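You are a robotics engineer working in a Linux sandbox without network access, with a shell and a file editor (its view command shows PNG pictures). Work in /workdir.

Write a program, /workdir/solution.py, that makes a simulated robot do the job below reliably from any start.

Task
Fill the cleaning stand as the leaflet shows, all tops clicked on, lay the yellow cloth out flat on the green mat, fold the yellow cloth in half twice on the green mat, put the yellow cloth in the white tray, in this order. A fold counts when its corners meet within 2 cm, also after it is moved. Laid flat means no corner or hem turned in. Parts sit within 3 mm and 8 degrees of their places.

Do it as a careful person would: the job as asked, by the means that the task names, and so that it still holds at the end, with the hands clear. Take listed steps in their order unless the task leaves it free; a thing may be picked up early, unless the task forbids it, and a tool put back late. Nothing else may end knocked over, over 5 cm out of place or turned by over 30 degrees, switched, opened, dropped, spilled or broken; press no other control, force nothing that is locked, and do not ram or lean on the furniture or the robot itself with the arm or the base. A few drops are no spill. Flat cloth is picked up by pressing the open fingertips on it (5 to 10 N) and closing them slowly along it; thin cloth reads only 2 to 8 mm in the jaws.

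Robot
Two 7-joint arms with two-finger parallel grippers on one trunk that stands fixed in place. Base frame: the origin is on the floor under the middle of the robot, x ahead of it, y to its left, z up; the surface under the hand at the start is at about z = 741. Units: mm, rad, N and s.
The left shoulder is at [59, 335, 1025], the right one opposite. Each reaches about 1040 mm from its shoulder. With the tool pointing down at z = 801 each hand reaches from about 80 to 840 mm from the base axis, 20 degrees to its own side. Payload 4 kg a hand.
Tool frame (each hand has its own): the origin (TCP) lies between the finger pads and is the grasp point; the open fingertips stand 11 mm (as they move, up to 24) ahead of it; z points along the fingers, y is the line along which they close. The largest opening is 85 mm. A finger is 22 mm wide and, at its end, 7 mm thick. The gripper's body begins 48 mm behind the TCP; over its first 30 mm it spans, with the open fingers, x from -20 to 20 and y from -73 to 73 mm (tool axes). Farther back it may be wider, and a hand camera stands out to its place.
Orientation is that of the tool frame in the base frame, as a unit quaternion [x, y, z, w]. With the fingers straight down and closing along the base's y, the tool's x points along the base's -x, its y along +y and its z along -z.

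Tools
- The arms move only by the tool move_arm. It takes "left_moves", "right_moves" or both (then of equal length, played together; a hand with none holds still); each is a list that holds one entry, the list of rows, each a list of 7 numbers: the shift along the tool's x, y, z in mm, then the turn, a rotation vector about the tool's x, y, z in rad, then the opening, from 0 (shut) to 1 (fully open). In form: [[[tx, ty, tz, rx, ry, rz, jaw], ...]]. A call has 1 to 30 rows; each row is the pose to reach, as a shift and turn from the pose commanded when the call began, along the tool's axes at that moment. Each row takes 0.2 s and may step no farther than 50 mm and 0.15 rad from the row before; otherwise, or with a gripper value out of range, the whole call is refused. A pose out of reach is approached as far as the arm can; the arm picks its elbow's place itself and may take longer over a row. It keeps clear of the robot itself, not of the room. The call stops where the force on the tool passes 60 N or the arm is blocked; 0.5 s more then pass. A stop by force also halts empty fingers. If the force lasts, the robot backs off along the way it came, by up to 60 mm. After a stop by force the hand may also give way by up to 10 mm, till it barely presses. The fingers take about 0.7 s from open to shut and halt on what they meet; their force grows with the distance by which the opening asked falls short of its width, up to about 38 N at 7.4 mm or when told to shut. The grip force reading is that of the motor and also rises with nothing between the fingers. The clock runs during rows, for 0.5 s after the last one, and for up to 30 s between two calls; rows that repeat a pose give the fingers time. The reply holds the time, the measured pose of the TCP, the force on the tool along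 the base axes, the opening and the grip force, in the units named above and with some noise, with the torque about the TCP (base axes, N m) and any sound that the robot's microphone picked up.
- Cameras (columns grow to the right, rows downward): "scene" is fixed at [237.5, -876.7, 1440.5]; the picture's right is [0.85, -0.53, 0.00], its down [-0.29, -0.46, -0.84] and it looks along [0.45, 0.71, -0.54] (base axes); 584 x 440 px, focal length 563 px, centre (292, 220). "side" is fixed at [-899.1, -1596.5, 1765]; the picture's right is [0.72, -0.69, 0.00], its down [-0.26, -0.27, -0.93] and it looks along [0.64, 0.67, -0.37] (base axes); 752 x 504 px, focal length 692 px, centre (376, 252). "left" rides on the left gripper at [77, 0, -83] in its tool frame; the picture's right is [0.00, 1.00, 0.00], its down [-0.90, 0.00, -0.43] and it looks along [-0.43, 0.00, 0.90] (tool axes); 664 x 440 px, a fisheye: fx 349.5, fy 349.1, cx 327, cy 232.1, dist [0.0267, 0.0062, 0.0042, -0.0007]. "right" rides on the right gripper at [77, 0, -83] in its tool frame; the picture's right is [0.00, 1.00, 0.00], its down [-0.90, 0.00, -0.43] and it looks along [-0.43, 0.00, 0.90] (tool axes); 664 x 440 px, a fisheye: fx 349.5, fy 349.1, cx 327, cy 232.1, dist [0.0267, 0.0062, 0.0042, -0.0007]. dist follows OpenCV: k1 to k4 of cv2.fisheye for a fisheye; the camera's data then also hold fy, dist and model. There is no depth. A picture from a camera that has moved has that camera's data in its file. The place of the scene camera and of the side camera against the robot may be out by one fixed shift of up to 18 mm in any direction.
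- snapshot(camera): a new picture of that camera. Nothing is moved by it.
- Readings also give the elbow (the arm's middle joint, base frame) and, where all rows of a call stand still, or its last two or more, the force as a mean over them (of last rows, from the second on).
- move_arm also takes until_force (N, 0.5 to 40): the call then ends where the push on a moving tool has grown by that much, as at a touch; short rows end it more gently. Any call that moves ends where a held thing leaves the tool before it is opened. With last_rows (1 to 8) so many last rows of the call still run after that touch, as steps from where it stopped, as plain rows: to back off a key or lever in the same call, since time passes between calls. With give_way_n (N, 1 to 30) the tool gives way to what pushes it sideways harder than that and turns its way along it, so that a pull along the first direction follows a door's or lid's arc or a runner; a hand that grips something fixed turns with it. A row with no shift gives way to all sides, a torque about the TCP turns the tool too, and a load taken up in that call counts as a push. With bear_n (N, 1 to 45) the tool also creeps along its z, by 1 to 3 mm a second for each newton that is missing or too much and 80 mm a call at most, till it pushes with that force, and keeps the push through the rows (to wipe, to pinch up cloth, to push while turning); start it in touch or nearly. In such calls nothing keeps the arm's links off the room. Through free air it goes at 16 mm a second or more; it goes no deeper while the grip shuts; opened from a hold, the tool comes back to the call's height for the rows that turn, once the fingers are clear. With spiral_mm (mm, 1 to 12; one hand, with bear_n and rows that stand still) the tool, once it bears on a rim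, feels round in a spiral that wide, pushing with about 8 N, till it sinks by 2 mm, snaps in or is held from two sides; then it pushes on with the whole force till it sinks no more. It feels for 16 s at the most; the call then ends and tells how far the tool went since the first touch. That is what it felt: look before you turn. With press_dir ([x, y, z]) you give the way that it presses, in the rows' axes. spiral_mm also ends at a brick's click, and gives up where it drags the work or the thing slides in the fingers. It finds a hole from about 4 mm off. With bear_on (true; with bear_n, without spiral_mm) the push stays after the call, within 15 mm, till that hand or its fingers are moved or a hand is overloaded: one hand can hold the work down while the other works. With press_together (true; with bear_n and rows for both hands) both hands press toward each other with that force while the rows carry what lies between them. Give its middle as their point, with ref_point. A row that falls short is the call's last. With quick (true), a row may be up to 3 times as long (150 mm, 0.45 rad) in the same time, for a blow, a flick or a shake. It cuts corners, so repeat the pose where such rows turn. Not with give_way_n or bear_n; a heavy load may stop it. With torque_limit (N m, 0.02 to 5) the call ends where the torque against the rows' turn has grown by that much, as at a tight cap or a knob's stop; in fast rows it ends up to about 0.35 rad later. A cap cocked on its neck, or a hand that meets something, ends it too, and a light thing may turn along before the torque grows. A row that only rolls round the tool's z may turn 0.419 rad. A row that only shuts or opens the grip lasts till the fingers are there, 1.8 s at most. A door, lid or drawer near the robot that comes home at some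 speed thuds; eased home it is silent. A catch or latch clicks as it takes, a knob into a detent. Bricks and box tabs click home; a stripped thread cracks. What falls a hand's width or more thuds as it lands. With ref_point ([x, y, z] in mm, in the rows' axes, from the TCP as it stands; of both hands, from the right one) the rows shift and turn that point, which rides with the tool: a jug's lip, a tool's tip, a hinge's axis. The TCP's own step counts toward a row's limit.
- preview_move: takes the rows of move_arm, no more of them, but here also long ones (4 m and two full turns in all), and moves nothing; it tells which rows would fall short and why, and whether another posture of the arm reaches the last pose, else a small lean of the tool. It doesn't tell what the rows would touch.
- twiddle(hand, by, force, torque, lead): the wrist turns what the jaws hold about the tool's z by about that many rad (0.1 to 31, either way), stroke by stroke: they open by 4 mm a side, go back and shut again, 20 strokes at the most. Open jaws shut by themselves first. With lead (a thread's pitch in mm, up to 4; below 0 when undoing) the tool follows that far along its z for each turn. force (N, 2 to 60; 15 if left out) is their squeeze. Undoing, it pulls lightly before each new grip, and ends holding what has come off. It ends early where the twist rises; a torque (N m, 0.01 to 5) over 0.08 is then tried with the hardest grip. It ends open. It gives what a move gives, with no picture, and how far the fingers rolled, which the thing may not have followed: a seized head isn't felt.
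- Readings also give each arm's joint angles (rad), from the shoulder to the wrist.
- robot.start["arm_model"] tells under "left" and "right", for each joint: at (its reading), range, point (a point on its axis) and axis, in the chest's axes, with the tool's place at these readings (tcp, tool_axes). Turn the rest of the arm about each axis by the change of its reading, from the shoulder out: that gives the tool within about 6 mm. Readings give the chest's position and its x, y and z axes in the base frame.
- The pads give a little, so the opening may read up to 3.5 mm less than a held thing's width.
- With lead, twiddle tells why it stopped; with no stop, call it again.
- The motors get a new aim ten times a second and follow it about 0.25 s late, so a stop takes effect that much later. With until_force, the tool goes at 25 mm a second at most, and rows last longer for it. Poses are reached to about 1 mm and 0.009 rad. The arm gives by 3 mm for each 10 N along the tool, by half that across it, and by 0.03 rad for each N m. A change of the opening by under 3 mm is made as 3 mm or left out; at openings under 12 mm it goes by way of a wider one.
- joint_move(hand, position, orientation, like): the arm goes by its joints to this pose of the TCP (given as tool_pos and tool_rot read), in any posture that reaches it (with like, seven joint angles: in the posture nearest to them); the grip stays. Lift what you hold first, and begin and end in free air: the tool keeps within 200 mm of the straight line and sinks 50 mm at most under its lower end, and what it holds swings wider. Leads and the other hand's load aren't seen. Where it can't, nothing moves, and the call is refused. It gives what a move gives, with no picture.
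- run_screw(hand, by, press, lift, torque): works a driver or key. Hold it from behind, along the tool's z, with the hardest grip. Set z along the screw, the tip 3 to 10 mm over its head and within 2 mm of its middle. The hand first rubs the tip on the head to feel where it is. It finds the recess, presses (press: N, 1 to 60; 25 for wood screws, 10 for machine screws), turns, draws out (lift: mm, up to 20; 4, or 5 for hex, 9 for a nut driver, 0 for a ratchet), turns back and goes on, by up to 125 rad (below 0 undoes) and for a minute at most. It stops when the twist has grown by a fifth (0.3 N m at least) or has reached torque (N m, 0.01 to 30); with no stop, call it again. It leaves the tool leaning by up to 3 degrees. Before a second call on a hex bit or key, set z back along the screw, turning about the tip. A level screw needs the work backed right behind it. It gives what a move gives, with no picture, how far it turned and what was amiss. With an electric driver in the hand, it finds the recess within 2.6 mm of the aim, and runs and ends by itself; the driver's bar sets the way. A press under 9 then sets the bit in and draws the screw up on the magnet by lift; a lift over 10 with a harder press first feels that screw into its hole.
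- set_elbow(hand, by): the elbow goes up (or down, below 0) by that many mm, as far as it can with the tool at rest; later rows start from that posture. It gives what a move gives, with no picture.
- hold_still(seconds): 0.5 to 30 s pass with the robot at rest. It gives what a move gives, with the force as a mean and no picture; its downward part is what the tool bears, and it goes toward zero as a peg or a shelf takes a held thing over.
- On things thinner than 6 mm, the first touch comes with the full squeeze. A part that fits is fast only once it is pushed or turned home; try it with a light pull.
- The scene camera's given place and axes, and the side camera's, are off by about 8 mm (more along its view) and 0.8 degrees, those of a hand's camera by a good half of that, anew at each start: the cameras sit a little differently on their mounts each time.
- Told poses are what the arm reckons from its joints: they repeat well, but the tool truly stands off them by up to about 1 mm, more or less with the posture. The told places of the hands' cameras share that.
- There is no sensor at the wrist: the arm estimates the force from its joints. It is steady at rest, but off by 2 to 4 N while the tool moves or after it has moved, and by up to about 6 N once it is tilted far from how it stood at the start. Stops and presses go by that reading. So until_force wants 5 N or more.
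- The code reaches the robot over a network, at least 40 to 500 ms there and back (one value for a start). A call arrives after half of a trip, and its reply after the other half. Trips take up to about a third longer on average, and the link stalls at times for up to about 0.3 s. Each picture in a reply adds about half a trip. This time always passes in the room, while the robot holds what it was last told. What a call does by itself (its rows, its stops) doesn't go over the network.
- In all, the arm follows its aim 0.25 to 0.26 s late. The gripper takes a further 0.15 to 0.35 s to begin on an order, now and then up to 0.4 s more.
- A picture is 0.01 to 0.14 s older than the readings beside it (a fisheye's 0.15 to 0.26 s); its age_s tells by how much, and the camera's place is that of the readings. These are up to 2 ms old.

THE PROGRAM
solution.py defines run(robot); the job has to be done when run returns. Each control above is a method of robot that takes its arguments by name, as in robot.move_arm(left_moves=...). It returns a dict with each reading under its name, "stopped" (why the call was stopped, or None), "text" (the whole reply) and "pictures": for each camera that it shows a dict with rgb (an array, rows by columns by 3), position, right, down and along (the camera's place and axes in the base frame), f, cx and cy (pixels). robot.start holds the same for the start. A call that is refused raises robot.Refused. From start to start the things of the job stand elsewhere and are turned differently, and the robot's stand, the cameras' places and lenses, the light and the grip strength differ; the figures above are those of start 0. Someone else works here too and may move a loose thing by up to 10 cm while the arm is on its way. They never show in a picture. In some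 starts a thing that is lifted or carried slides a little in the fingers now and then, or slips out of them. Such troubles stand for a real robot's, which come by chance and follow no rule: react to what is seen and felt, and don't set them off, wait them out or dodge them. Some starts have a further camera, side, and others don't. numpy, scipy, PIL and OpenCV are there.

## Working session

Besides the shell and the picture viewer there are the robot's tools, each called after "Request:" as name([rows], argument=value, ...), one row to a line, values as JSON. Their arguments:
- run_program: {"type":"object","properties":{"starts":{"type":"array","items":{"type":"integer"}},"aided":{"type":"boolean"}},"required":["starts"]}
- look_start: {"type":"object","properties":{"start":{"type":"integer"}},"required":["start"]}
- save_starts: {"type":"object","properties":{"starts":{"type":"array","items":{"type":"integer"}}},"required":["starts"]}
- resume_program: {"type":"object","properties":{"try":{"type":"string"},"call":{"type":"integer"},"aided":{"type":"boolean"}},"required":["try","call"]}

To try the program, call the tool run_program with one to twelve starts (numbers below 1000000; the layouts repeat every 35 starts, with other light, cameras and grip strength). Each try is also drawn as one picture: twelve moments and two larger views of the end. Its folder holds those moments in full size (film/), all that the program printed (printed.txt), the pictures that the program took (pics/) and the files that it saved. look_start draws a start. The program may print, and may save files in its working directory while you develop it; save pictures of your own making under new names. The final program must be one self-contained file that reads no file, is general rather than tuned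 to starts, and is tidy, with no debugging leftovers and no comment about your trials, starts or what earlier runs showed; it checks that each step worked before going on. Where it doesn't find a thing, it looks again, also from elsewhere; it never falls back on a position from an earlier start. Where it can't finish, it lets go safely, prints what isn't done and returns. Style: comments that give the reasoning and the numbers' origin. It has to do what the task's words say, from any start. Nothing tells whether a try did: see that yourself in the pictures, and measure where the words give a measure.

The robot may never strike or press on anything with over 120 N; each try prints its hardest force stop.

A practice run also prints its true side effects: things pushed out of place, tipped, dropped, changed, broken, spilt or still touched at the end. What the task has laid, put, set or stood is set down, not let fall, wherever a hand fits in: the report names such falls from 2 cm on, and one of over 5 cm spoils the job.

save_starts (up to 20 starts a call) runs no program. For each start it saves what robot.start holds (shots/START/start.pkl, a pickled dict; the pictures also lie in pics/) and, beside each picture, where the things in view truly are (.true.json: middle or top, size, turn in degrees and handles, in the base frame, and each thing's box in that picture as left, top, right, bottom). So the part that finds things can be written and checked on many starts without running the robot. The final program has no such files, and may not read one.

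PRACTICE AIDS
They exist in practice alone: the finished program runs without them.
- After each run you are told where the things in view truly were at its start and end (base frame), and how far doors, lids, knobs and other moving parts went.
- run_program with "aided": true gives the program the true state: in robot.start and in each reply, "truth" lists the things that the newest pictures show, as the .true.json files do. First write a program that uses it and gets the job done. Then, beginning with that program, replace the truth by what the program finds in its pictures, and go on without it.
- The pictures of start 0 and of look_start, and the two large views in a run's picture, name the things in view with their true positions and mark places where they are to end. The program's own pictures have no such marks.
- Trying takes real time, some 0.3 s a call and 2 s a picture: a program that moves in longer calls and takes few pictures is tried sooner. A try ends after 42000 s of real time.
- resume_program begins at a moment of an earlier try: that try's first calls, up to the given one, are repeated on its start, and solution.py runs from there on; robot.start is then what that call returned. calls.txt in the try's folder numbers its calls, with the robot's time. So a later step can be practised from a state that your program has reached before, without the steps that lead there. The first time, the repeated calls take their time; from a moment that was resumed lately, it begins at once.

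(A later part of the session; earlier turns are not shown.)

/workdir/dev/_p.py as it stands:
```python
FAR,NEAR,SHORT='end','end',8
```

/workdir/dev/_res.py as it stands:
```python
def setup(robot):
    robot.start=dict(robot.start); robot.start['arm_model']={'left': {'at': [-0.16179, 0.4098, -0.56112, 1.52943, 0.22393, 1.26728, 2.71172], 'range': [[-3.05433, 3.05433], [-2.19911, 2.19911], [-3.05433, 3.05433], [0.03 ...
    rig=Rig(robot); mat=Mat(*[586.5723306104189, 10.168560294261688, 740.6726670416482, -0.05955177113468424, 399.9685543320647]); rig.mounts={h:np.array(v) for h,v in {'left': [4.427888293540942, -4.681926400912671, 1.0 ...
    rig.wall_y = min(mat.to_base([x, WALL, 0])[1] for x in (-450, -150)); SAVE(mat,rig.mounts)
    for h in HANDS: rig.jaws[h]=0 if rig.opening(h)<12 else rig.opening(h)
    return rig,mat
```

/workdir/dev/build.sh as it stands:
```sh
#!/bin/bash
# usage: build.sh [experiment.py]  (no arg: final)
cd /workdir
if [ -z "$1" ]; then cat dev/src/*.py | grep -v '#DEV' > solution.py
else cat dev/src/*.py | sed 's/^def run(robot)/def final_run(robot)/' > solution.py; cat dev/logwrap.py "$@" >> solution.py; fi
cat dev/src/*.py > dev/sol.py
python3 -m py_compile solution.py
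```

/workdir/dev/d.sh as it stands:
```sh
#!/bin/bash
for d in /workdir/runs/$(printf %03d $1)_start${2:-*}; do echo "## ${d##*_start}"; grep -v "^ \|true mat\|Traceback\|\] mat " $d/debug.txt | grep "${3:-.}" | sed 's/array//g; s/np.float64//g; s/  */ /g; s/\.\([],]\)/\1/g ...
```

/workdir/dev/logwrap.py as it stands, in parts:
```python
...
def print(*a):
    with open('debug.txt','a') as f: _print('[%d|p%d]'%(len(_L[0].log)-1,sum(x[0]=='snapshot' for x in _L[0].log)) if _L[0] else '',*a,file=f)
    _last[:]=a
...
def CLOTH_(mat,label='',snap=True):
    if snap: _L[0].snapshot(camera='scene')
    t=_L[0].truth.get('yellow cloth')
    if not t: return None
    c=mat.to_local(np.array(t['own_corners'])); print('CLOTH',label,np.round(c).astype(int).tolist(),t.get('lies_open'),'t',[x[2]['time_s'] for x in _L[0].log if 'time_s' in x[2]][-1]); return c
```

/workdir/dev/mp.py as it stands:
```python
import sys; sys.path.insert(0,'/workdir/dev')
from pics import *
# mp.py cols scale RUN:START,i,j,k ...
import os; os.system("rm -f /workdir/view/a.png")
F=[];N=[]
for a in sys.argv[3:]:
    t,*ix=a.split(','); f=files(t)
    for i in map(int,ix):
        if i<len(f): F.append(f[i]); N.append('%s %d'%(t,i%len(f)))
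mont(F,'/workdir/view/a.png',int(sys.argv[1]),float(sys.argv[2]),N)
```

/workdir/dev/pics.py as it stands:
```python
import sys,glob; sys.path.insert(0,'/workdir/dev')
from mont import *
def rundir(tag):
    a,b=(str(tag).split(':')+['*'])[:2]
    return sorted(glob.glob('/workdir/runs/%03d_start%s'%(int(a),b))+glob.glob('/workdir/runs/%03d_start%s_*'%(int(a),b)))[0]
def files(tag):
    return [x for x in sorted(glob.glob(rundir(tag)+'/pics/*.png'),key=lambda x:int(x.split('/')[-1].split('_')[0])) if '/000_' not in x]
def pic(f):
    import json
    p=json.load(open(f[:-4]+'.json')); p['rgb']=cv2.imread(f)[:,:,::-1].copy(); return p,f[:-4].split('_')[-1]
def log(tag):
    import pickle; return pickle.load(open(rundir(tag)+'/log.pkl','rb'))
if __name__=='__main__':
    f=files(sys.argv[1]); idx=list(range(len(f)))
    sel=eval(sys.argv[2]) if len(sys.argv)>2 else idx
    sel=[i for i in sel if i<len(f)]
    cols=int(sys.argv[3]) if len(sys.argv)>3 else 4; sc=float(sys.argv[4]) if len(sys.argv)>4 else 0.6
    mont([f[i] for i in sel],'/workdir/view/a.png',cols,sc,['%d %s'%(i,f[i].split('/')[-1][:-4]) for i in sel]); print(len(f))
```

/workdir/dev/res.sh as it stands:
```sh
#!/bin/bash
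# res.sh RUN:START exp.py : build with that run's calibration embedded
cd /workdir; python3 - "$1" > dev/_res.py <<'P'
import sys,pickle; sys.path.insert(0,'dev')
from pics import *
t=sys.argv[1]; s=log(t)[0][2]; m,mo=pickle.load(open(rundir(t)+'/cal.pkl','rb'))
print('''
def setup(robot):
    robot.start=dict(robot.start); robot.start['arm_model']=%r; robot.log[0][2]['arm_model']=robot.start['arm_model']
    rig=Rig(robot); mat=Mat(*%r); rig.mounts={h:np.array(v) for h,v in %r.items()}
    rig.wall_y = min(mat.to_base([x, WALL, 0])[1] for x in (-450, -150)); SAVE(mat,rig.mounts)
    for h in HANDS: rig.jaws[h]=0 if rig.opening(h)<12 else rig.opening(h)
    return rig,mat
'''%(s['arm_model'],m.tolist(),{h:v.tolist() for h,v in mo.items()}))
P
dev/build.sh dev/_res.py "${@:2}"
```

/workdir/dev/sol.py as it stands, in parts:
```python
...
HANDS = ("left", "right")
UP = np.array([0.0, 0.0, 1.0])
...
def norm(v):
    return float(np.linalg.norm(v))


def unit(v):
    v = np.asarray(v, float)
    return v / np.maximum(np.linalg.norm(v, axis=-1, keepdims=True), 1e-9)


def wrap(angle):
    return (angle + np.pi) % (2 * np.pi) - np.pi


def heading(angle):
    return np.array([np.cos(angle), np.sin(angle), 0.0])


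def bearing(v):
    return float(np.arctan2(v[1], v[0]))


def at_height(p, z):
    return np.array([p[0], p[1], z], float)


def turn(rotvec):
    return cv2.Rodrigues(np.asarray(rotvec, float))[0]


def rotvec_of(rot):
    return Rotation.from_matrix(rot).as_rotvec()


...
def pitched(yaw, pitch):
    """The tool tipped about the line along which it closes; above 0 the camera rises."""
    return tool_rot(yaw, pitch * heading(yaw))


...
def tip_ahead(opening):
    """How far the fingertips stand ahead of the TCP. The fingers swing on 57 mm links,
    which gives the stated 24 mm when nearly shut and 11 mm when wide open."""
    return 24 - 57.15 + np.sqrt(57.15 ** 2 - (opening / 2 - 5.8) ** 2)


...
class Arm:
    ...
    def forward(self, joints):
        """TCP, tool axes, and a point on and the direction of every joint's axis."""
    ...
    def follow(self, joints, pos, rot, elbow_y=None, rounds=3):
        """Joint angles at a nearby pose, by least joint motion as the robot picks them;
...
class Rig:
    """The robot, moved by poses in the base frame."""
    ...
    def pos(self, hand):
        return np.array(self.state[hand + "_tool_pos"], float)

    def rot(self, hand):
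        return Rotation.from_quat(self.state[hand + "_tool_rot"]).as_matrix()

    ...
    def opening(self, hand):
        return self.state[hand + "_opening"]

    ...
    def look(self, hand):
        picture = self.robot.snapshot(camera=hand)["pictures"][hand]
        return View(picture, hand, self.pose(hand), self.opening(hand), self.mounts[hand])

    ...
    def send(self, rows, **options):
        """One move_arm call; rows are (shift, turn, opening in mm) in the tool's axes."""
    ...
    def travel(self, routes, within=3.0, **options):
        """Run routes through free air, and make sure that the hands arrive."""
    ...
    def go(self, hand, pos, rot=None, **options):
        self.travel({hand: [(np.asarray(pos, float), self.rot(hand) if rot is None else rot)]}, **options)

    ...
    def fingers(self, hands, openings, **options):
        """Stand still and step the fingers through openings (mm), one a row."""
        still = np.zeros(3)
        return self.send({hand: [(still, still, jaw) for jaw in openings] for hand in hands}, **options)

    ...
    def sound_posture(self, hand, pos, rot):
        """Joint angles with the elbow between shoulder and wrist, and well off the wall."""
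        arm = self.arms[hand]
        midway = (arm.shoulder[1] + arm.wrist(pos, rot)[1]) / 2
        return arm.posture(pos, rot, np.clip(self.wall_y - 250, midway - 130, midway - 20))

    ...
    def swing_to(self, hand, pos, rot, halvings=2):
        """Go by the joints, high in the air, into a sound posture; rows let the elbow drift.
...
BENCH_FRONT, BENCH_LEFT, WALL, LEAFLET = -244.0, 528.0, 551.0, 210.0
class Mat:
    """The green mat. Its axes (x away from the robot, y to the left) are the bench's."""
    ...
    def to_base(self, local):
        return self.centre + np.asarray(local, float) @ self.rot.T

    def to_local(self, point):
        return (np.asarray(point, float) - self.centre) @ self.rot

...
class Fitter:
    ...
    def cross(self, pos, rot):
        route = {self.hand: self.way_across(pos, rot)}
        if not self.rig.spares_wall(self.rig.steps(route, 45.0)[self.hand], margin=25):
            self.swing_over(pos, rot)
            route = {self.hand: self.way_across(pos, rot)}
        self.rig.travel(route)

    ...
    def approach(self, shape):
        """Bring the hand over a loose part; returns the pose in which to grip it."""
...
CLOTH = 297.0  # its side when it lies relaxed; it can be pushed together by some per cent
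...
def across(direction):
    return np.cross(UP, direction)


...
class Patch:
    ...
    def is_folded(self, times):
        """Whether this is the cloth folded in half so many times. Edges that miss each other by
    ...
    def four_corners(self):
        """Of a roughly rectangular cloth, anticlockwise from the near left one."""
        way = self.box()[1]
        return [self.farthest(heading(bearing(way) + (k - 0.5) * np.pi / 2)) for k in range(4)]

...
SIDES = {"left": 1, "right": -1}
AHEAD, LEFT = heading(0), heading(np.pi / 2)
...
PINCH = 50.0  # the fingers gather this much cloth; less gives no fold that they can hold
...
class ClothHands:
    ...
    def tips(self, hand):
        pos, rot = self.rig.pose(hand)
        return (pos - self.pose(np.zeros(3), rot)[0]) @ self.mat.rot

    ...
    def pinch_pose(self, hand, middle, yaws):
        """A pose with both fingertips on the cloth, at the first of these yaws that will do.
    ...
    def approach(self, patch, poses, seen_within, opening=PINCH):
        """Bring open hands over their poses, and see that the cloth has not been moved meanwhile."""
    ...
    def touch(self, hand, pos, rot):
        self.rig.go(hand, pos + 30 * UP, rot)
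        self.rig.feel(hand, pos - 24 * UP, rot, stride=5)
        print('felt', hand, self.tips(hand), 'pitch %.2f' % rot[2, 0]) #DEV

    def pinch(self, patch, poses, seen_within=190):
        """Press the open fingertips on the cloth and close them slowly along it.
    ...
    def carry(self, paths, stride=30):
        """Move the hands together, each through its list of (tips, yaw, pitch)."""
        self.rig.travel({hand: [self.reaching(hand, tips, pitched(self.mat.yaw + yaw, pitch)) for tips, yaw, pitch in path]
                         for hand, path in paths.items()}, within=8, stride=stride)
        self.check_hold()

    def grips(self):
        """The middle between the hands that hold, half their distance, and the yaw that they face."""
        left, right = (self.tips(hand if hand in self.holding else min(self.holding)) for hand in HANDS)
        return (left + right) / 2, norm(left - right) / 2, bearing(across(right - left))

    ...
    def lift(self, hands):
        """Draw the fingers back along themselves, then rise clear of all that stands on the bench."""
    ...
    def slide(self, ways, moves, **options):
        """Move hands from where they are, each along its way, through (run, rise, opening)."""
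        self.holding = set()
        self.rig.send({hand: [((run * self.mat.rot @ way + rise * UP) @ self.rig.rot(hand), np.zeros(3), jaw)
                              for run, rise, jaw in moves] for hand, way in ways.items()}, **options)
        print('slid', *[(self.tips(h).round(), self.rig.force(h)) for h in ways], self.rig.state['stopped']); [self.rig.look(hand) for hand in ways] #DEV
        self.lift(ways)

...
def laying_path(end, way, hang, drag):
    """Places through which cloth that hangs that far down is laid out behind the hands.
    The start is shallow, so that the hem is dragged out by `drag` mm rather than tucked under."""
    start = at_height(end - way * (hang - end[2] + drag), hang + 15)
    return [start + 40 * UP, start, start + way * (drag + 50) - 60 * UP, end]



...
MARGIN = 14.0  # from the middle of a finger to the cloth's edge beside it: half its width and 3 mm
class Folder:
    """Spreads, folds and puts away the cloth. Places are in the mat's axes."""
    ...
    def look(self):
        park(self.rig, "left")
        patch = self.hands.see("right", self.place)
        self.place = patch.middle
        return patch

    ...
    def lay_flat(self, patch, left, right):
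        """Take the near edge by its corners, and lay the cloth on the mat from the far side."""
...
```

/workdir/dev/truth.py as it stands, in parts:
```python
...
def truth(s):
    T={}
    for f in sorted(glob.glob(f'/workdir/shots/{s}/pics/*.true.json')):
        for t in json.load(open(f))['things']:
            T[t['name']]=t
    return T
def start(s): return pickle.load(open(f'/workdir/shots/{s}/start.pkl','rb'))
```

```bash
cd /workdir
cat > dev/e16.py <<'E'

def epinch(H,G,force,pitch=0,rows=15):
    # G: hand -> (edge, inward, depth, drop, yaw)
    rig,mat=H.rig,H.mat; poses={}; R={}
    for h,(a,inw,dep,drop,yaw) in G.items():
        o=dep+11; pos,rot=H.pose(a+(dep-o/2)*inw,pitched(mat.yaw+yaw,pitch)); W=mat.rot@inw; ax=np.cross(W,UP)
        roll=lambda j:drop/max(j+3,16)
        rolled=turn(ax*roll(o))@rot
        poses[h]=(pos+tip_ahead(o)*(rot-rolled)[:,2],rolled)
        rig.jaws[h]=o
        if norm(rig.pos(h)-pos)>150: rig.swing_to(h,pos+150*UP,rolled)
        rig.go(h,poses[h][0]+50*UP,rolled)
        J=[o,o,o,*np.linspace(o,0,rows),0,0,0]
        R[h]=[(((o-k)/2-22*(roll(k)-roll(o)))*W,ax*(roll(k)-roll(o)),j) for j,k in zip(J,[o]+J)]
    for h in poses: H.touch(h,*poses[h])
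    rig.send({h:[(s@rig.rot(h),t@rig.rot(h),j) for s,t,j in R[h]] for h in G},bear_n=force)
    return poses
def unpinch(H,G):
    rig,mat=H.rig,H.mat
    rig.send({h:[(-j/2*(mat.rot@G[h][1])@rig.rot(h),np.zeros(3),j) for j in (0,0,0,0,*np.linspace(4,G[h][2]+15,12),G[h][2]+15)] for h in G},bear_n=6)
def main(robot):
    rig,mat=setup(robot); F=Folder(rig,mat); H=F.hands; F.place=np.array([-60.,0,0])
    patch=F.look()
    nl,nr,fr,fl=(c.point for c in patch.four_corners())
    way=unit(nl+fl-nr-fr); along=-across(way)
    if CURVE:
      for place in (patch.middle,patch.middle-130*along):
        pose=H.pose(place,pitched(mat.yaw,0)); rig.jaws['right']=0; rig.swing_to('right',pose[0]+100*UP,pose[1]); H.touch('right',*pose); out=[]
        for f in (2,4,7,10,14,18,24):
            rig.fingers(['right'],[0]*8,bear_n=f,bear_on=True); out.append((f,round(rig.force('right')[2],1),round(H.tips('right')[2],2)))
        print('curve',out); rig.go('right',pose[0]+100*UP,within=10)
    for (pr,pl,force) in TESTS:
        c=CLOTH_(mat); r=c[c[:,1]<0]; l=c[c[:,1]>0]
        nr=at_height(r.mean(0),0); nr[1]=r[:,1].min(); nl=at_height(l.mean(0),0); nl[1]=l[:,1].max()
        G={'right':(nr+15*along,way,*pr,bearing(along)),'left':(nl+15*along,-way,*pl,bearing(along))}
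        poses=epinch(H,G,force); op=[rig.opening(h) for h in G]; z=[H.tips(h)[2].round(1) for h in G]; [rig.look(h) for h in G]
        at={h:rig.pose(h) for h in G}
        rig.travel({h:[(at[h][0]+40*UP+8*mat.rot@G[h][1],at[h][1])] for h in G},stride=15); c=CLOTH_(mat,'up')
        print('RESULT',pr,pl,force,op,z,[rig.opening(h) for h in G],'z right',c[c[:,1]<0][:,2].round(),'left',c[c[:,1]>0][:,2].round())
        rig.travel({h:[(at[h][0]+4*UP,at[h][1])] for h in G},stride=15); unpinch(H,G)
        rig.travel({h:[(poses[h][0]+60*UP,poses[h][1])] for h in G},stride=15); [rig.look(h) for h in G]
E
echo "CURVE=1; TESTS=[((32,1.6),(47,1.6),12),((32,1.0),(47,2.2),12),((32,2.2),(47,1.0),12),((25,1.6),(40,1.6),12)]" > dev/_p.py; dev/res.sh 22:0 dev/_p.py dev/e16.py
```

```text
(no output)
```

Request:
resume_program(try="033_start0", call=266, aided=true)

```text
start 0: the program ran to its end; ended at 817 s after 65 calls; force stops 0; side effects: cl cloth is still touched; picture: runs/042_start0/film.png
truly, at the start (base frame, mm): screen spray bottle middle [447.0, 433.0, 783.0], turned -11.0 degrees; dust blower bulb middle [584.0, 410.0, 780.0], turned -148.0 degrees; glue remover bottle middle [454.0, 357.0, 773.0], turned -65.0 degrees; swab tube middle [455.0, 510.0, 776.0], turned -33.0 degrees; lens brush middle [438.0, 301.0, 774.0], turned -79.0 degrees; spray cap middle [518.0, 258.0, 752.0], turned 13.0 degrees; blower nozzle middle [590.0, 303.0, 747.0], turned -52.0 degrees; dropper cap middle [519.0, 337.0, 748.0], turned -89.0 degrees; swab cap middle [444.0, 252.0, 748.0], turned 75.0 degrees; yellow cloth middle [495.0, -374.0, 758.0], its own corners [[580.0, -338.0, 740.0], [553.0, -418.0, 740.0], [424.0, -395.0, 740.0], [416.0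, -272.0, 740.0]], 29% lying open; green mat top [586.0, 11.0, 741.0], turned -93.0 degrees; tray top [771.0, -354.0, 743.0], turned -55.0 degrees; cleaning stand middle [675.0, 336.0, 754.0], turned -93.0 degrees
truly, at the end (base frame, mm): screen spray bottle middle [447.0, 433.0, 783.0], turned -11.0 degrees; dust blower bulb middle [584.0, 410.0, 780.0], turned -148.0 degrees; glue remover bottle middle [454.0, 357.0, 773.0], turned -65.0 degrees; swab tube middle [455.0, 510.0, 776.0], turned -33.0 degrees; lens brush middle [438.0, 301.0, 774.0], turned -79.0 degrees; spray cap middle [518.0, 258.0, 752.0], turned 13.0 degrees; blower nozzle middle [590.0, 303.0, 747.0], turned -52.0 degrees; dropper cap middle [519.0, 337.0, 748.0], turned -89.0 degrees; swab cap middle [444.0, 252.0, 748.0], turned 75.0 degrees; yellow cloth middle [559.0, 55.0, 747.0], its own corners [[497.0, 182.0, 742.0], [476.0, -69.0, 747.0], [481.0, -80.0, 747.0], [505.0, 151.0, 766.0]], 48% lying open; green mat top [586.0, 11.0, 741.0], turned -93.0 degrees; tray top [771.0, -354.0, 743.0], turned -55.0 degrees; cleaning stand middle [675.0, 336.0, 754.0], turned -93.0 degrees; white tray middle [771.0, -354.0, 752.0], turned -55.0 degrees; leaflet middle [941.0, 187.0, 872.0], turned -97.0 degrees
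_path>.Trouble: stopped in row 4 (right hand): the held thing left the tool; the commanded pose is now the measured one

real 211 s;
```

```bash
cd /workdir && dev/d.sh 42 0 'curve\|RESULT\|CLOTH\|Err\|Troub' 230
```

```text
## 0
[5|p1] CLOTH [[-83, 151, 1], [-85, -146, 2], [-89, -148, 5], [-87, 151, 3]] 0.53 t 704.7
[16|p1] curve [(2, (2.0), (2.45)), (4, (4.8), (2.15)), (7, (7.9), (2.05)), (10, (9.5), (2.05)), (14, (14.0), (1.95)), (18, (18.7), (1.73)), (24, (24.9), (1.73))]
[29|p1] curve [(2, (0.7), (0.5)), (4, (4.8), (0.3)), (7, (6.7), (0.3)), (10, (10.3), (0.2)), (14, (14.1), (0.2)), (18, (17.9), (0.2)), (24, (25.1), (0.2))]
[32|p2] CLOTH [[-83, 151, 1], [-85, -146, 2], [-89, -148, 5], [-87, 151, 3]] 0.53 t 757.6
[48|p5] CLOTH up [[-83, 102, 27], [-90, -134, 7], [-85, -114, 64], [-85, 100, 51]] 0.45 t 789.3
[48|p5] RESULT (32, 1.6) (47, 1.6) 12 [10.0, 3.6] [(1.2), (2.1)] [10.0, 3.6] z right [ 7. 64] left [27. 51]
[55|p8] CLOTH [[-82, 175, 63], [-99, -108, 6], [-96, -120, 6], [-90, 158, 58]] 0.5 t 798.6
<run_path>.Trouble: stopped in row 4 (right hand): the held thing left the tool; the commanded pose is now the measured one
```

```bash
cd /workdir && python3 dev/mp.py 2 0.9 42:0,2,3,5,6 && dev/d.sh 42 0 felt
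```

```text
## 0
[9|p1] felt right [-13.88 0.45 2.35] pitch 0.00
[22|p1] felt right [-143.7 0.28 0.3 ] pitch 0.00
[40|p2] felt right [ -71.38 -136.86 -0.03] pitch 0.00
[42|p2] felt left [-69.21 132.69 -2.6 ] pitch -0.00
[59|p8] felt right [ -82.24 -109.44 0.36] pitch 0.00
[61|p8] felt left [-71.09 156.47 -0.61] pitch -0.00
```

View /workdir/view/a.png

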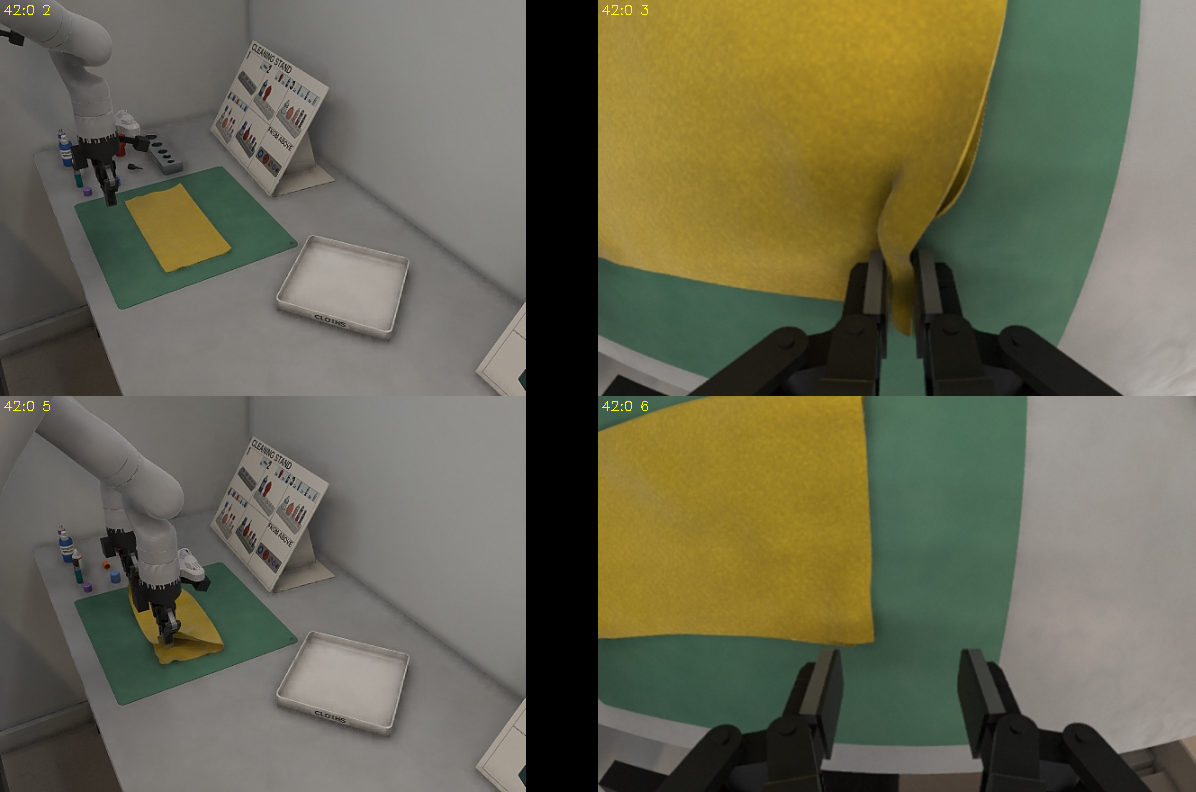

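```bash
cd /workdir
cat dev/truth.py; cat dev/t_reach.py | head -40; grep -n "BENCH_FRONT\|WALL\b" dev/src/30_mat.py; cd dev; python3 -c "
from truth import *
import numpy as np
s=start(0); print(np.round(s['arm_model']['left']['range'],2).tolist())
for k in range(35):
    t=truth(k); m=t['green mat']; tr=t.get('white tray') or t.get('tray'); print(k,m.get('top'),(m['yaw']+45)%90-45,tr.get('centre') or tr.get('top'),(tr['yaw']+45)%90-45,end=' | ')
"
```

```text
import json,glob,pickle
def truth(s):
    T={}
    for f in sorted(glob.glob(f'/workdir/shots/{s}/pics/*.true.json')):
        for t in json.load(open(f))['things']:
            T[t['name']]=t
    return T
def start(s): return pickle.load(open(f'/workdir/shots/{s}/start.pkl','rb'))
from truth import *
from sol import *
class R: pass
for s in range(35):
    T=truth(s); r=R(); r.start=start(s); rig=Rig(r)
    m=T['green mat']
    mc=np.array(m.get('top') or m.get('centre')); myaw=wrap(4*np.radians(m['yaw']))/4
    mat=Mat(*mc,myaw,400); H=ClothHands(rig,mat); rig.wall_y = min(mat.to_base([x, WALL, 0])[1] for x in (-450, -150))
    o=[]
    for y0 in (-10,20):
        try: o.append('%.2f'%H.pinch_pose('left',np.array([-105,y0-135,0]),[0])[1][2,0])
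        except Trouble: o.append('no')
    e=H.pose(np.array([-105,180,10]),tool_rot(myaw,-0.6*mat.rot@LEFT))
    if o!=['0.00']*2 or not rig.can_work_at('left',*e): print(s,mc,o,rig.can_work_at('left',*e),rig.sound_posture('left',*e).round(2),mat.to_local(np.array(T['cleaning stand']['centre'])).round())
6:BENCH_FRONT, BENCH_LEFT, WALL, LEAFLET = -244.0, 528.0, 551.0, 210.0
[[-3.05, 3.05], [-2.2, 2.2], [-3.05, 3.05], [0.03, 2.53], [-3.05, 3.05], [-2.04, 2.04], [-3.05, 3.05]]
0 [586.0, 11.0, 741.0] -3.0 [771.0, -354.0, 743.0] 35.0 | 1 [636.0, 48.0, 737.0] 7.0 [946.0, -234.0, 739.0] 32.0 | 2 [650.0, 62.0, 750.0] 5.0 [901.0, -247.0, 752.0] 35.0 | 3 [669.0, 61.0, 734.0] 5.0 [875.0, -299.0, 736.0] -6.0 | 4 [579.0, -69.0, 733.0] -5.0 [791.0, -409.0, 735.0] 15.0 | 5 [651.0, -45.0, 744.0] -1.0 [811.0, -400.0, 754.0] 16.0 | 6 [581.0, 25.0, 750.0] 5.0 [737.0, -344.0, 761.0] 3.0 | 7 [610.0, -22.0, 734.0] -6.0 [738.0, -401.0, 736.0] -17.0 | 8 [584.0, 97.0, 742.0] -6.0 [845.0, -238.0, 744.0] 6.0 | 9 [620.0, 6.0, 742.0] 1.0 [860.0, -318.0, 743.0] 5.0 | 10 [598.0, -8.0, 739.0] 0.0 [843.0, -336.0, 741.0] 10.0 | 11 [655.0, 37.0, 732.0] -5.0 [860.0, -315.0, 734.0] 28.0 | 12 [638.0, 7.0, 734.0] -1.0 [838.0, -325.0, 745.0] 31.0 | 13 [608.0, -64.0, 745.0] -3.0 [855.0, -383.0, 747.0] 31.0 | 14 [575.0, 53.0, 743.0] 1.0 [740.0, -292.0, 745.0] 24.0 | 15 [590.0, -25.0, 750.0] 0.0 [758.0, -361.0, 761.0] 6.0 | 16 [584.0, -15.0, 735.0] -4.0 [691.0, -402.0, 745.0] 5.0 | 17 [609.0, 102.0, 741.0] 7.0 [926.0, -136.0, 743.0] -26.0 | 18 [588.0, 10.0, 744.0] 4.0 [898.0, -285.0, 746.0] 21.0 | 19 [602.0, -22.0, 743.0] -5.0 [827.0, -375.0, 745.0] 28.0 | 20 [620.0, 23.0, 752.0] -7.0 [820.0, -329.0, 754.0] 0.0 | 21 [687.0, 9.0, 738.0] 4.0 [897.0, -335.0, 740.0] -10.0 | 22 [625.0, -23.0, 751.0] -1.0 [887.0, -361.0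, 753.0] -26.0 | 23 [589.0, -37.0, 751.0] -4.0 [687.0, -427.0, 753.0] 10.0 | 24 [624.0, -89.0, 738.0] -4.0 [759.0, -468.0, 740.0] 2.0 | 25 [699.0, 51.0, 749.0] 4.0 [1023.0, -204.0, 751.0] -20.0 | 26 [625.0, -33.0, 736.0] -6.0 [813.0, -400.0, 738.0] 31.0 | 27 [643.0, -2.0, 732.0] 1.0 [773.0, -364.0, 743.0] -11.0 | 28 [636.0, 101.0, 741.0] -2.0 [833.0, -263.0, 743.0] 15.0 | 29 [570.0, -34.0, 745.0] -6.0 [756.0, -412.0, 756.0] -17.0 | 30 [569.0, 17.0, 741.0] 2.0 [865.0, -278.0, 743.0] 25.0 | 31 [589.0, -32.0, 732.0] -1.0 [753.0, -379.0, 743.0] -1.0 | 32 [661.0, 55.0, 745.0] 6.0 [869.0, -291.0, 747.0] -3.0 | 33 [591.0, 12.0, 750.0] 3.0 [843.0, -313.0, 752.0] -2.0 | 34 [576.0, 101.0, 745.0] 5.0 [802.0, -235.0, 747.0] 22.0 | 
```

View /workdir/start0/pics/000_side.png

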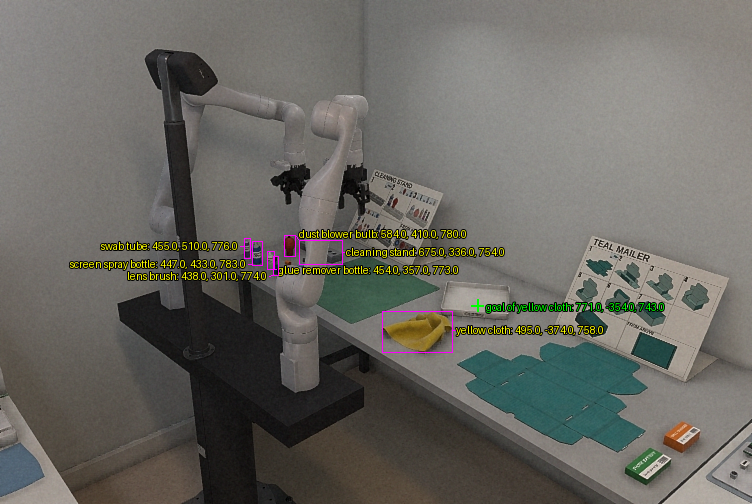

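```bash
cd /workdir/dev && cat > t_flip.py <<'E'
from truth import *
from sol import *
import sys
np.set_printoptions(precision=2,suppress=True,linewidth=200)
class R: pass
def setup(s):
    T=truth(s); r=R(); r.start=start(s); rig=Rig(r); m=T['green mat']
    mat=Mat(*m['top'],wrap(4*np.radians(m['yaw']))/4,400); rig.wall_y = min(mat.to_base([x, WALL, 0])[1] for x in (-450, -150)); return rig,mat
def frot(mat,s,th,tau,c=1):
    z=np.array([0,-s,0.]); x=np.array([c,0,0.]); return mat.rot@turn([s*tau,0,0])@turn([0,th,0])@np.column_stack([x,np.cross(z,x),z])
if __name__=='__main__':
  tau0,tau1=float(sys.argv[1]),float(sys.argv[2])
  for k in (29,30,34,8,24,25,4,17):
    rig,mat=setup(k); y0=np.clip(mat.to_local([400,0,0])[1],-110,20)
    for h,s in SIDES.items():
        arm=rig.arms[h]; Q=[]
        for th in np.linspace(0,np.pi,25):
            pos=mat.to_base([-133-135*np.cos(th),y0+s*70,15+120*np.sin(th)]); rot=frot(mat,s,th,tau0+(tau1-tau0)*th/np.pi)
            q=rig.sound_posture(h,pos,rot) if not Q else arm.follow(q,pos,rot); Q.append(np.r_[q,arm.forward(q)[2][3,1],norm(arm.forward(q)[0]-pos)])
        Q=np.array(Q); print(k,h,int(rig.wall_y),Q[0],'\n     ',Q[-1],'j6max %.2f'%Q[:,5].max())
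E
python3 t_flip.py 0.55 0.75
```

```text
29 left 529 [  0.15   1.1    0.25   2.36  -1.61   1.24   1.91 279.66   0.  ] 
      [  0.37   1.11   0.49   1.49  -1.41   1.3   -2.21 198.19   0.  ] j6max 1.32
29 right 529 [  -0.03    1.2    -0.08    2.56   -2.04    1.13    2.27 -348.74    0.  ] 
      [  -0.02    0.99   -0.08    1.72   -1.26    0.79   -2.18 -342.29    0.  ] j6max 1.13
30 left 551 [  0.09   1.17   0.11   2.5   -1.87   1.22   2.13 301.96   0.  ] 
      [  0.19   1.02   0.22   1.66  -1.37   1.04  -2.15 266.51   0.  ] j6max 1.22
30 right 551 [  -0.05    1.13   -0.03    2.43   -1.76    1.02    2.06 -356.11    0.  ] 
      [   0.19    1.05    0.2     1.57   -1.29    1.06   -2.2  -264.97    0.  ] j6max 1.07
34 left 610 [  0.07   1.16   0.06   2.51  -1.94   1.21   2.13 310.24   0.  ] 
      [  0.12   1.01   0.14   1.66  -1.35   0.97  -2.18 291.45   0.  ] j6max 1.21
34 right 610 [  -0.06    1.08   -0.03    2.34   -1.61    0.98    1.89 -357.54    0.  ] 
      [   0.26    1.09    0.3     1.45   -1.29    1.17   -2.27 -240.86    0.  ] j6max 1.18
8 left 660 [  0.04   1.09   0.13   2.35  -1.59   1.12   1.92 321.33   0.  ] 
      [  0.32   1.1    0.41   1.48  -1.36   1.25  -2.21 218.06   0.  ] j6max 1.26
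8 right 660 [  -0.03    1.21   -0.1     2.55   -2.07    1.12    2.28 -345.45    0.  ] 
      [  -0.03    1.     -0.12    1.72   -1.24    0.76   -2.19 -347.49    0.  ] j6max 1.12
24 left 471 [  0.31   1.08   0.22   2.22  -1.75   1.23   1.7  221.12   0.  ] 
      [  0.39   1.18   0.43   1.26  -1.41   1.24  -2.41 188.7    0.  ] j6max 1.26
24 right 471 [  -0.12    1.1     0.1     2.35   -1.64    1.11    1.93 -379.35    0.  ] 
      [   0.14    1.1     0.36    1.48   -1.35    1.2    -2.23 -282.84    0.  ] j6max 1.22
25 left 569 [  0.06   1.03   0.1    2.15  -1.66   1.11   1.61 314.49   0.  ] 
      [  0.2    1.2    0.4    1.14  -1.34   1.25  -2.5  257.53   0.  ] j6max 1.27
25 right 569 [  -0.05    1.04   -0.06    1.99   -1.41    0.98    1.44 -352.5     0.  ] 
      [   0.22    1.29    0.39    0.88   -1.26    1.34   -2.62 -247.28    0.  ] j6max 1.36
4 left 492 [  0.25   1.12   0.21   2.34  -1.74   1.24   1.89 242.98   0.  ] 
      [  0.38   1.13   0.41   1.44  -1.41   1.21  -2.26 195.84   0.  ] j6max 1.24
4 right 492 [  -0.08    1.2     0.06    2.5    -1.84    1.15    2.19 -366.55    0.  ] 
      [   0.09    1.03    0.19    1.67   -1.34    1.02   -2.12 -304.6     0.  ] j6max 1.15
17 left 594 [  0.07   1.13   0.06   2.44  -1.92   1.19   2.02 310.45   0.  ] 
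      [  0.12   1.05   0.18   1.57  -1.34   1.    -2.24 290.38   0.  ] j6max 1.19
17 right 594 [  -0.05    1.06   -0.04    2.19   -1.48    0.97    1.7  -355.57    0.  ] 
      [   0.28    1.17    0.36    1.25   -1.28    1.26   -2.37 -228.39    0.  ] j6max 1.28
```

```bash
cd /workdir && cat > dev/e17.py <<'E'

def frot(mat,s,th,tau,yaw=0):
    z=np.array([0,-s,0.]); x=AHEAD; return mat.rot@turn(yaw*UP)@turn([s*tau,0,0])@turn([0,th,0])@np.column_stack([x,np.cross(z,x),z])
def fold1(F,patch,y0):
    H,rig=F.hands,F.rig
    nl,nr,fr,fl=(c.point for c in patch.four_corners())
    left,right=(nl+fl)/2,(nr+fr)/2; along=unit(right-left); yaw=bearing(along)
    H.pinch(patch,{'right':H.pinch_pose('right',right-MARGIN*along,[yaw]),'left':H.pinch_pose('left',left+MARGIN*along,[yaw])})
    middle,half,yaw=H.grips()
    path=laying_path(np.array([-42,y0-52,8]),-LEFT,(CLOTH-PINCH)/2,70)
    P=[(at_height(middle,90),yaw),*zip(np.linspace(at_height(middle,path[0][2]),path[0],7),np.linspace(yaw,np.pi/2,7))]
    for P in (P,[(p,np.pi/2) for p in path[1:]]):
        H.carry({h:[(p+s*half*across(heading(a)),a-np.pi/2,0) for p,a in P] for h,s in SIDES.items()},25); CLOTH_(F.mat,'f1')
    H.slide(dict.fromkeys(HANDS,-LEFT),[(2, 0, 20), (6, 0, 40), (14, 0, 60), (24, 0, 60), (34, 2, 60), (44, 10, 60), (48, 30, 60)])
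def shove(F,patch,y0):
    H,rig,mat=F.hands,F.rig,F.mat
    nl,nr,fr,fl=(c.point for c in patch.four_corners()); way=unit(fl+fr-nl-nr); near=(nl+nr)/2
    spot=near+140*way-50*across(way); goal=np.array([BENCH_FRONT-40+140,y0-50,0])
    pose=H.pinch_pose('right',spot,[bearing(way)-np.pi/2]); H.approach(patch,{'right':pose},190,80); H.touch('right',*pose)
    d=mat.rot@(goal-spot)@rig.rot('right'); a=-bearing(way)*UP@rig.rot('right')
    rig.send({'right':[(d*k,a*k,80) for k in (0,0,*np.linspace(0,1,14),1,1)]},bear_n=6); H.lift(['right'])
def flip(F,patch):
    H,rig,mat=F.hands,F.rig,F.mat
    nl,nr,fr,fl=(c.point for c in patch.four_corners()); way=unit(fl+fr-nl-nr); yaw=bearing(way); print('corners',nl,nr,fr,fl)
    far={'left':fl,'right':fr}; r=CLOTH/2-15
    def pose(h,th,tau,z,inside=22,jaw=0,back=0):
        s=SIDES[h]; rot=frot(mat,s,th,tau,yaw)
        tip=far[h]-(CLOTH/2+(r-SHORT*th/np.pi)*np.cos(th))*way-s*inside*across(way)+z*UP
        return mat.to_base(tip)-(tip_ahead(jaw)+back)*rot[:,2],rot
    for h in ('right','left'):
        rig.jaws[h]=60; p,ro=pose(h,0,TAU,110,-50,60); rig.swing_to(h,p,ro)
    rig.travel({h:[pose(h,0,TAU,-8,-35,60)] for h in HANDS},stride=25); [rig.look(h) for h in HANDS]
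    rig.travel({h:[pose(h,0,TAU,-8,22,60)] for h in HANDS},stride=12); [rig.look(h) for h in HANDS]
    rig.fingers(HANDS,[*np.linspace(60,0,8),0,0]); print('shut',[rig.opening(h) for h in HANDS],[rig.force(h) for h in HANDS]); [rig.look(h) for h in HANDS]; CLOTH_(mat,'shut')
    A=np.linspace(0,np.pi,25)[1:]
    for part in (A[:8],A[8:16],A[16:]):
        rows={}
        for h in HANDS:
            pos,rot=rig.pose(h); P=[pose(h,t,TAU+(TAU1-TAU)*t/np.pi,-8+24*t/np.pi+0.92*r*np.sin(t),27) for t in (*part,part[-1],part[-1])]
            rows[h]=[((p-pos)@rot,rotvec_of(rot.T@q),0) for p,q in P]
        print(rig.send(rows),[rig.force(h) for h in HANDS]); CLOTH_(mat,'arc')
    [rig.look(h) for h in HANDS]
    rig.fingers(HANDS,[14,14,14]); CLOTH_(mat,'open',False)
    rig.travel({h:[(rig.pos(h)+40*s*mat.rot@across(way),rig.rot(h)),(rig.pos(h)+50*s*mat.rot@across(way)+140*UP,rig.rot(h))] for h,s in SIDES.items()},stride=12); CLOTH_(mat,'out')
def main(robot):
    rig,mat=setup(robot); F=Folder(rig,mat); F.place=np.array([-40.,0,0]); y0=-15
    for k,f in enumerate((lambda p:fold1(F,p,y0),lambda p:shove(F,p,y0),lambda p:flip(F,p))):
        if k>=FIRST: print('STAGE',k); p=F.look(); k and p.is_folded(1); f(p)
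    F.look().is_folded(2)
E
echo "FIRST=0;TAU=0.5;TAU1=0.72;SHORT=6" > dev/_p.py; dev/res.sh 22:0 dev/_p.py dev/e17.py
```

```text
(no output)
```

Request:
resume_program(try="022_start0", call=238, aided=true)

```text
start 0: the program ran to its end; ended at 724 s after 40 calls; force stops 0; side effects: none; picture: runs/043_start0/film.png
truly, at the start (base frame, mm): screen spray bottle middle [447.0, 433.0, 783.0], turned -11.0 degrees; dust blower bulb middle [584.0, 410.0, 780.0], turned -148.0 degrees; glue remover bottle middle [454.0, 357.0, 773.0], turned -65.0 degrees; swab tube middle [455.0, 510.0, 776.0], turned -33.0 degrees; lens brush middle [438.0, 301.0, 774.0], turned -79.0 degrees; spray cap middle [518.0, 258.0, 752.0], turned 13.0 degrees; blower nozzle middle [590.0, 303.0, 747.0], turned -52.0 degrees; dropper cap middle [519.0, 337.0, 748.0], turned -89.0 degrees; swab cap middle [444.0, 252.0, 748.0], turned 75.0 degrees; yellow cloth middle [495.0, -374.0, 758.0], its own corners [[580.0, -338.0, 740.0], [553.0, -418.0, 740.0], [424.0, -395.0, 740.0], [416.0, -272.0, 740.0]], 29% lying open; green mat top [586.0, 11.0, 741.0], turned -93.0 degrees; tray top [771.0, -354.0, 743.0], turned -55.0 degrees; cleaning stand middle [675.0, 336.0, 754.0], turned -93.0 degrees
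truly, at the end (base frame, mm): screen spray bottle middle [447.0, 433.0, 783.0], turned -11.0 degrees; dust blower bulb middle [584.0, 410.0, 780.0], turned -148.0 degrees; glue remover bottle middle [454.0, 357.0, 773.0], turned -65.0 degrees; swab tube middle [455.0, 510.0, 776.0], turned -33.0 degrees; lens brush middle [438.0, 301.0, 774.0], turned -79.0 degrees; blower nozzle middle [590.0, 303.0, 747.0], turned -52.0 degrees; swab cap middle [444.0, 252.0, 748.0], turned 75.0 degrees; yellow cloth middle [467.0, 0.0, 743.0], its own corners [[327.0, 83.0, 740.0], [615.0, 48.0, 744.0], [629.0, 46.0, 742.0], [333.0, 86.0, 739.0]], 50% lying open; green mat top [586.0, 11.0, 741.0], turned -93.0 degrees; tray top [771.0, -354.0, 743.0], turned -55.0 degrees; cleaning stand middle [675.0, 336.0, 754.0], turned -93.0 degrees
_path>.Trouble: stopped in row 3 (right hand): the held thing left the tool; the commanded pose is now the measured one

real 125 s;
```

```bash
cd /workdir && dev/d.sh 43 0 . 200
```

```text
## 0
[0|p0] STAGE 0
[5|p1] patch True 0.99 box [296. 305] [297. 295. 299. 296] [0.5 0.6 0.5 0.3]
[5|p1] CLOTH [[127, 137, 1], [123, -160, 1], [-169, -155, 1], [-167, 138, 1]] 0.99 t 645.3
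[11|p2] still 0.7470119521912351 502
[12|p3] still 0.8336252189141856 571
[14|p3] felt right [ -22.08 -146.64 -1.08] pitch 0.00
[16|p3] felt left [-19.98 123.36 -0.83] pitch 0.00
[17|p3] pinched ('right', 2.4, (2.1)) ('left', 2.4, (2.2))
[21|p6] CLOTH f1 [[-190, 135, 42], [105, 136, 52], [111, 123, 50], [-187, 130, 43]] 0.1 t 685.0
[23|p7] CLOTH f1 [[-193, 66, 3], [104, 67, 2], [107, 65, 1], [-192, 66, 1]] 0.49 t 688.8
[24|p7] slid (([-177, -114, 37]), ([1.9, 0.6, 0.1])) (([ 93, -115, 39]), ([ 1.7, 0.1, -0.5])) None
[27|p9] STAGE 1
[32|p10] patch True 0.52 box [306. 151] [150. 305. 148. 303] [0.4 0.4 0.3 0.5]
[32|p10] CLOTH [[-193, 65, 3], [104, 65, 2], [108, 63, 1], [-191, 65, 1]] 0.5 t 705.8
[32|p10] folded? 1 [2.5 8.94] 0.9908335680993406 0 0.5306363459306424
[36|p11] still 2.7190542420027817 719
[38|p11] felt right [-54.94 -58.27 -8.5 ] pitch 0.00
<run_path>.Trouble: stopped in row 3 (right hand): the held thing left the tool; the commanded pose is now the measured one
```

```bash
cd /workdir && ls runs/043_start0 runs/043_start0/film && python3 -c "
import cv2,glob
f=sorted(glob.glob('runs/043_start0/film/*'))
im=cv2.imread('runs/043_start0/film.png'); print(im.shape); h=im.shape[0]; cv2.imwrite('view/a.png',im[int(h*0.58):])"
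```

```text
runs/043_start0:
cal.pkl
calls.txt
debug.txt
film
film.png
log.pkl
pics
printed.txt
solution.py

runs/043_start0/film:
00_641s.png
01_641s.png
02_678s.png
03_678s.png
04_678s.png
05_685s.png
06_685s.png
07_689s.png
08_689s.png
09_689s.png
10_724s.png
11_724s.png
(1000, 1280, 3)
```

View /workdir/view/a.png

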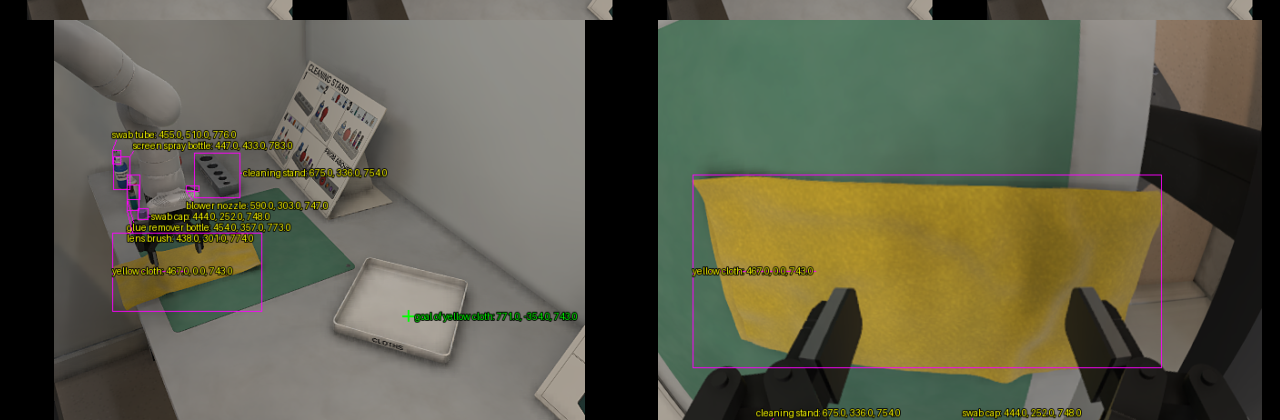

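```bash
cd /workdir && python3 - <<'E'
s=open('dev/e17.py').read()
s=s.replace("np.array([-42,y0-52,8])","np.array([-42,y0-52+85,8])")
s=s.replace("[(p,np.pi/2) for p in path[1:]]):","[(p,np.pi/2) for p in path[1:]],[(np.array([BENCH_FRONT-40+CLOTH/2,y0-52,8]),np.pi/2)]):")
s=s.replace("lambda p:shove(F,p,y0),","")
open('dev/e17.py','w').write(s)
E
dev/res.sh 22:0 dev/_p.py dev/e17.py
```

```text
(no output)
```

Request:
resume_program(try="022_start0", call=238, aided=true)

```text
start 0: the program ran to its end; ended at 784 s after 64 calls; force stops 0; side effects: none; picture: runs/044_start0/film.png
truly, at the start (base frame, mm): screen spray bottle middle [447.0, 433.0, 783.0], turned -11.0 degrees; dust blower bulb middle [584.0, 410.0, 780.0], turned -148.0 degrees; glue remover bottle middle [454.0, 357.0, 773.0], turned -65.0 degrees; swab tube middle [455.0, 510.0, 776.0], turned -33.0 degrees; lens brush middle [438.0, 301.0, 774.0], turned -79.0 degrees; spray cap middle [518.0, 258.0, 752.0], turned 13.0 degrees; blower nozzle middle [590.0, 303.0, 747.0], turned -52.0 degrees; dropper cap middle [519.0, 337.0, 748.0], turned -89.0 degrees; swab cap middle [444.0, 252.0, 748.0], turned 75.0 degrees; yellow cloth middle [495.0, -374.0, 758.0], its own corners [[580.0, -338.0, 740.0], [553.0, -418.0, 740.0], [424.0, -395.0, 740.0], [416.0, -272.0, 740.0]], 29% lying open; green mat top [586.0, 11.0, 741.0], turned -93.0 degrees; tray top [771.0, -354.0, 743.0], turned -55.0 degrees; cleaning stand middle [675.0, 336.0, 754.0], turned -93.0 degrees
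truly, at the end (base frame, mm): screen spray bottle middle [447.0, 433.0, 783.0], turned -11.0 degrees; dust blower bulb middle [584.0, 410.0, 780.0], turned -148.0 degrees; glue remover bottle middle [454.0, 357.0, 773.0], turned -65.0 degrees; swab tube middle [455.0, 510.0, 776.0], turned -33.0 degrees; lens brush middle [438.0, 301.0, 774.0], turned -79.0 degrees; spray cap middle [518.0, 258.0, 752.0], turned 13.0 degrees; blower nozzle middle [590.0, 303.0, 747.0], turned -52.0 degrees; dropper cap middle [519.0, 337.0, 748.0], turned -89.0 degrees; swab cap middle [444.0, 252.0, 748.0], turned 75.0 degrees; yellow cloth middle [529.0, 3.0, 747.0], its own corners [[605.0, 69.0, 750.0], [591.0, 76.0, 743.0], [595.0, 74.0, 742.0], [576.0, 39.0, 764.0]], 26% lying open; green mat top [586.0, 11.0, 741.0], turned -93.0 degrees; tray top [771.0, -354.0, 743.0], turned -55.0 degrees
real 253 s; folded? 2 [6.29 6.74] 0.943287741330308 1088 1.0782743949136218
```

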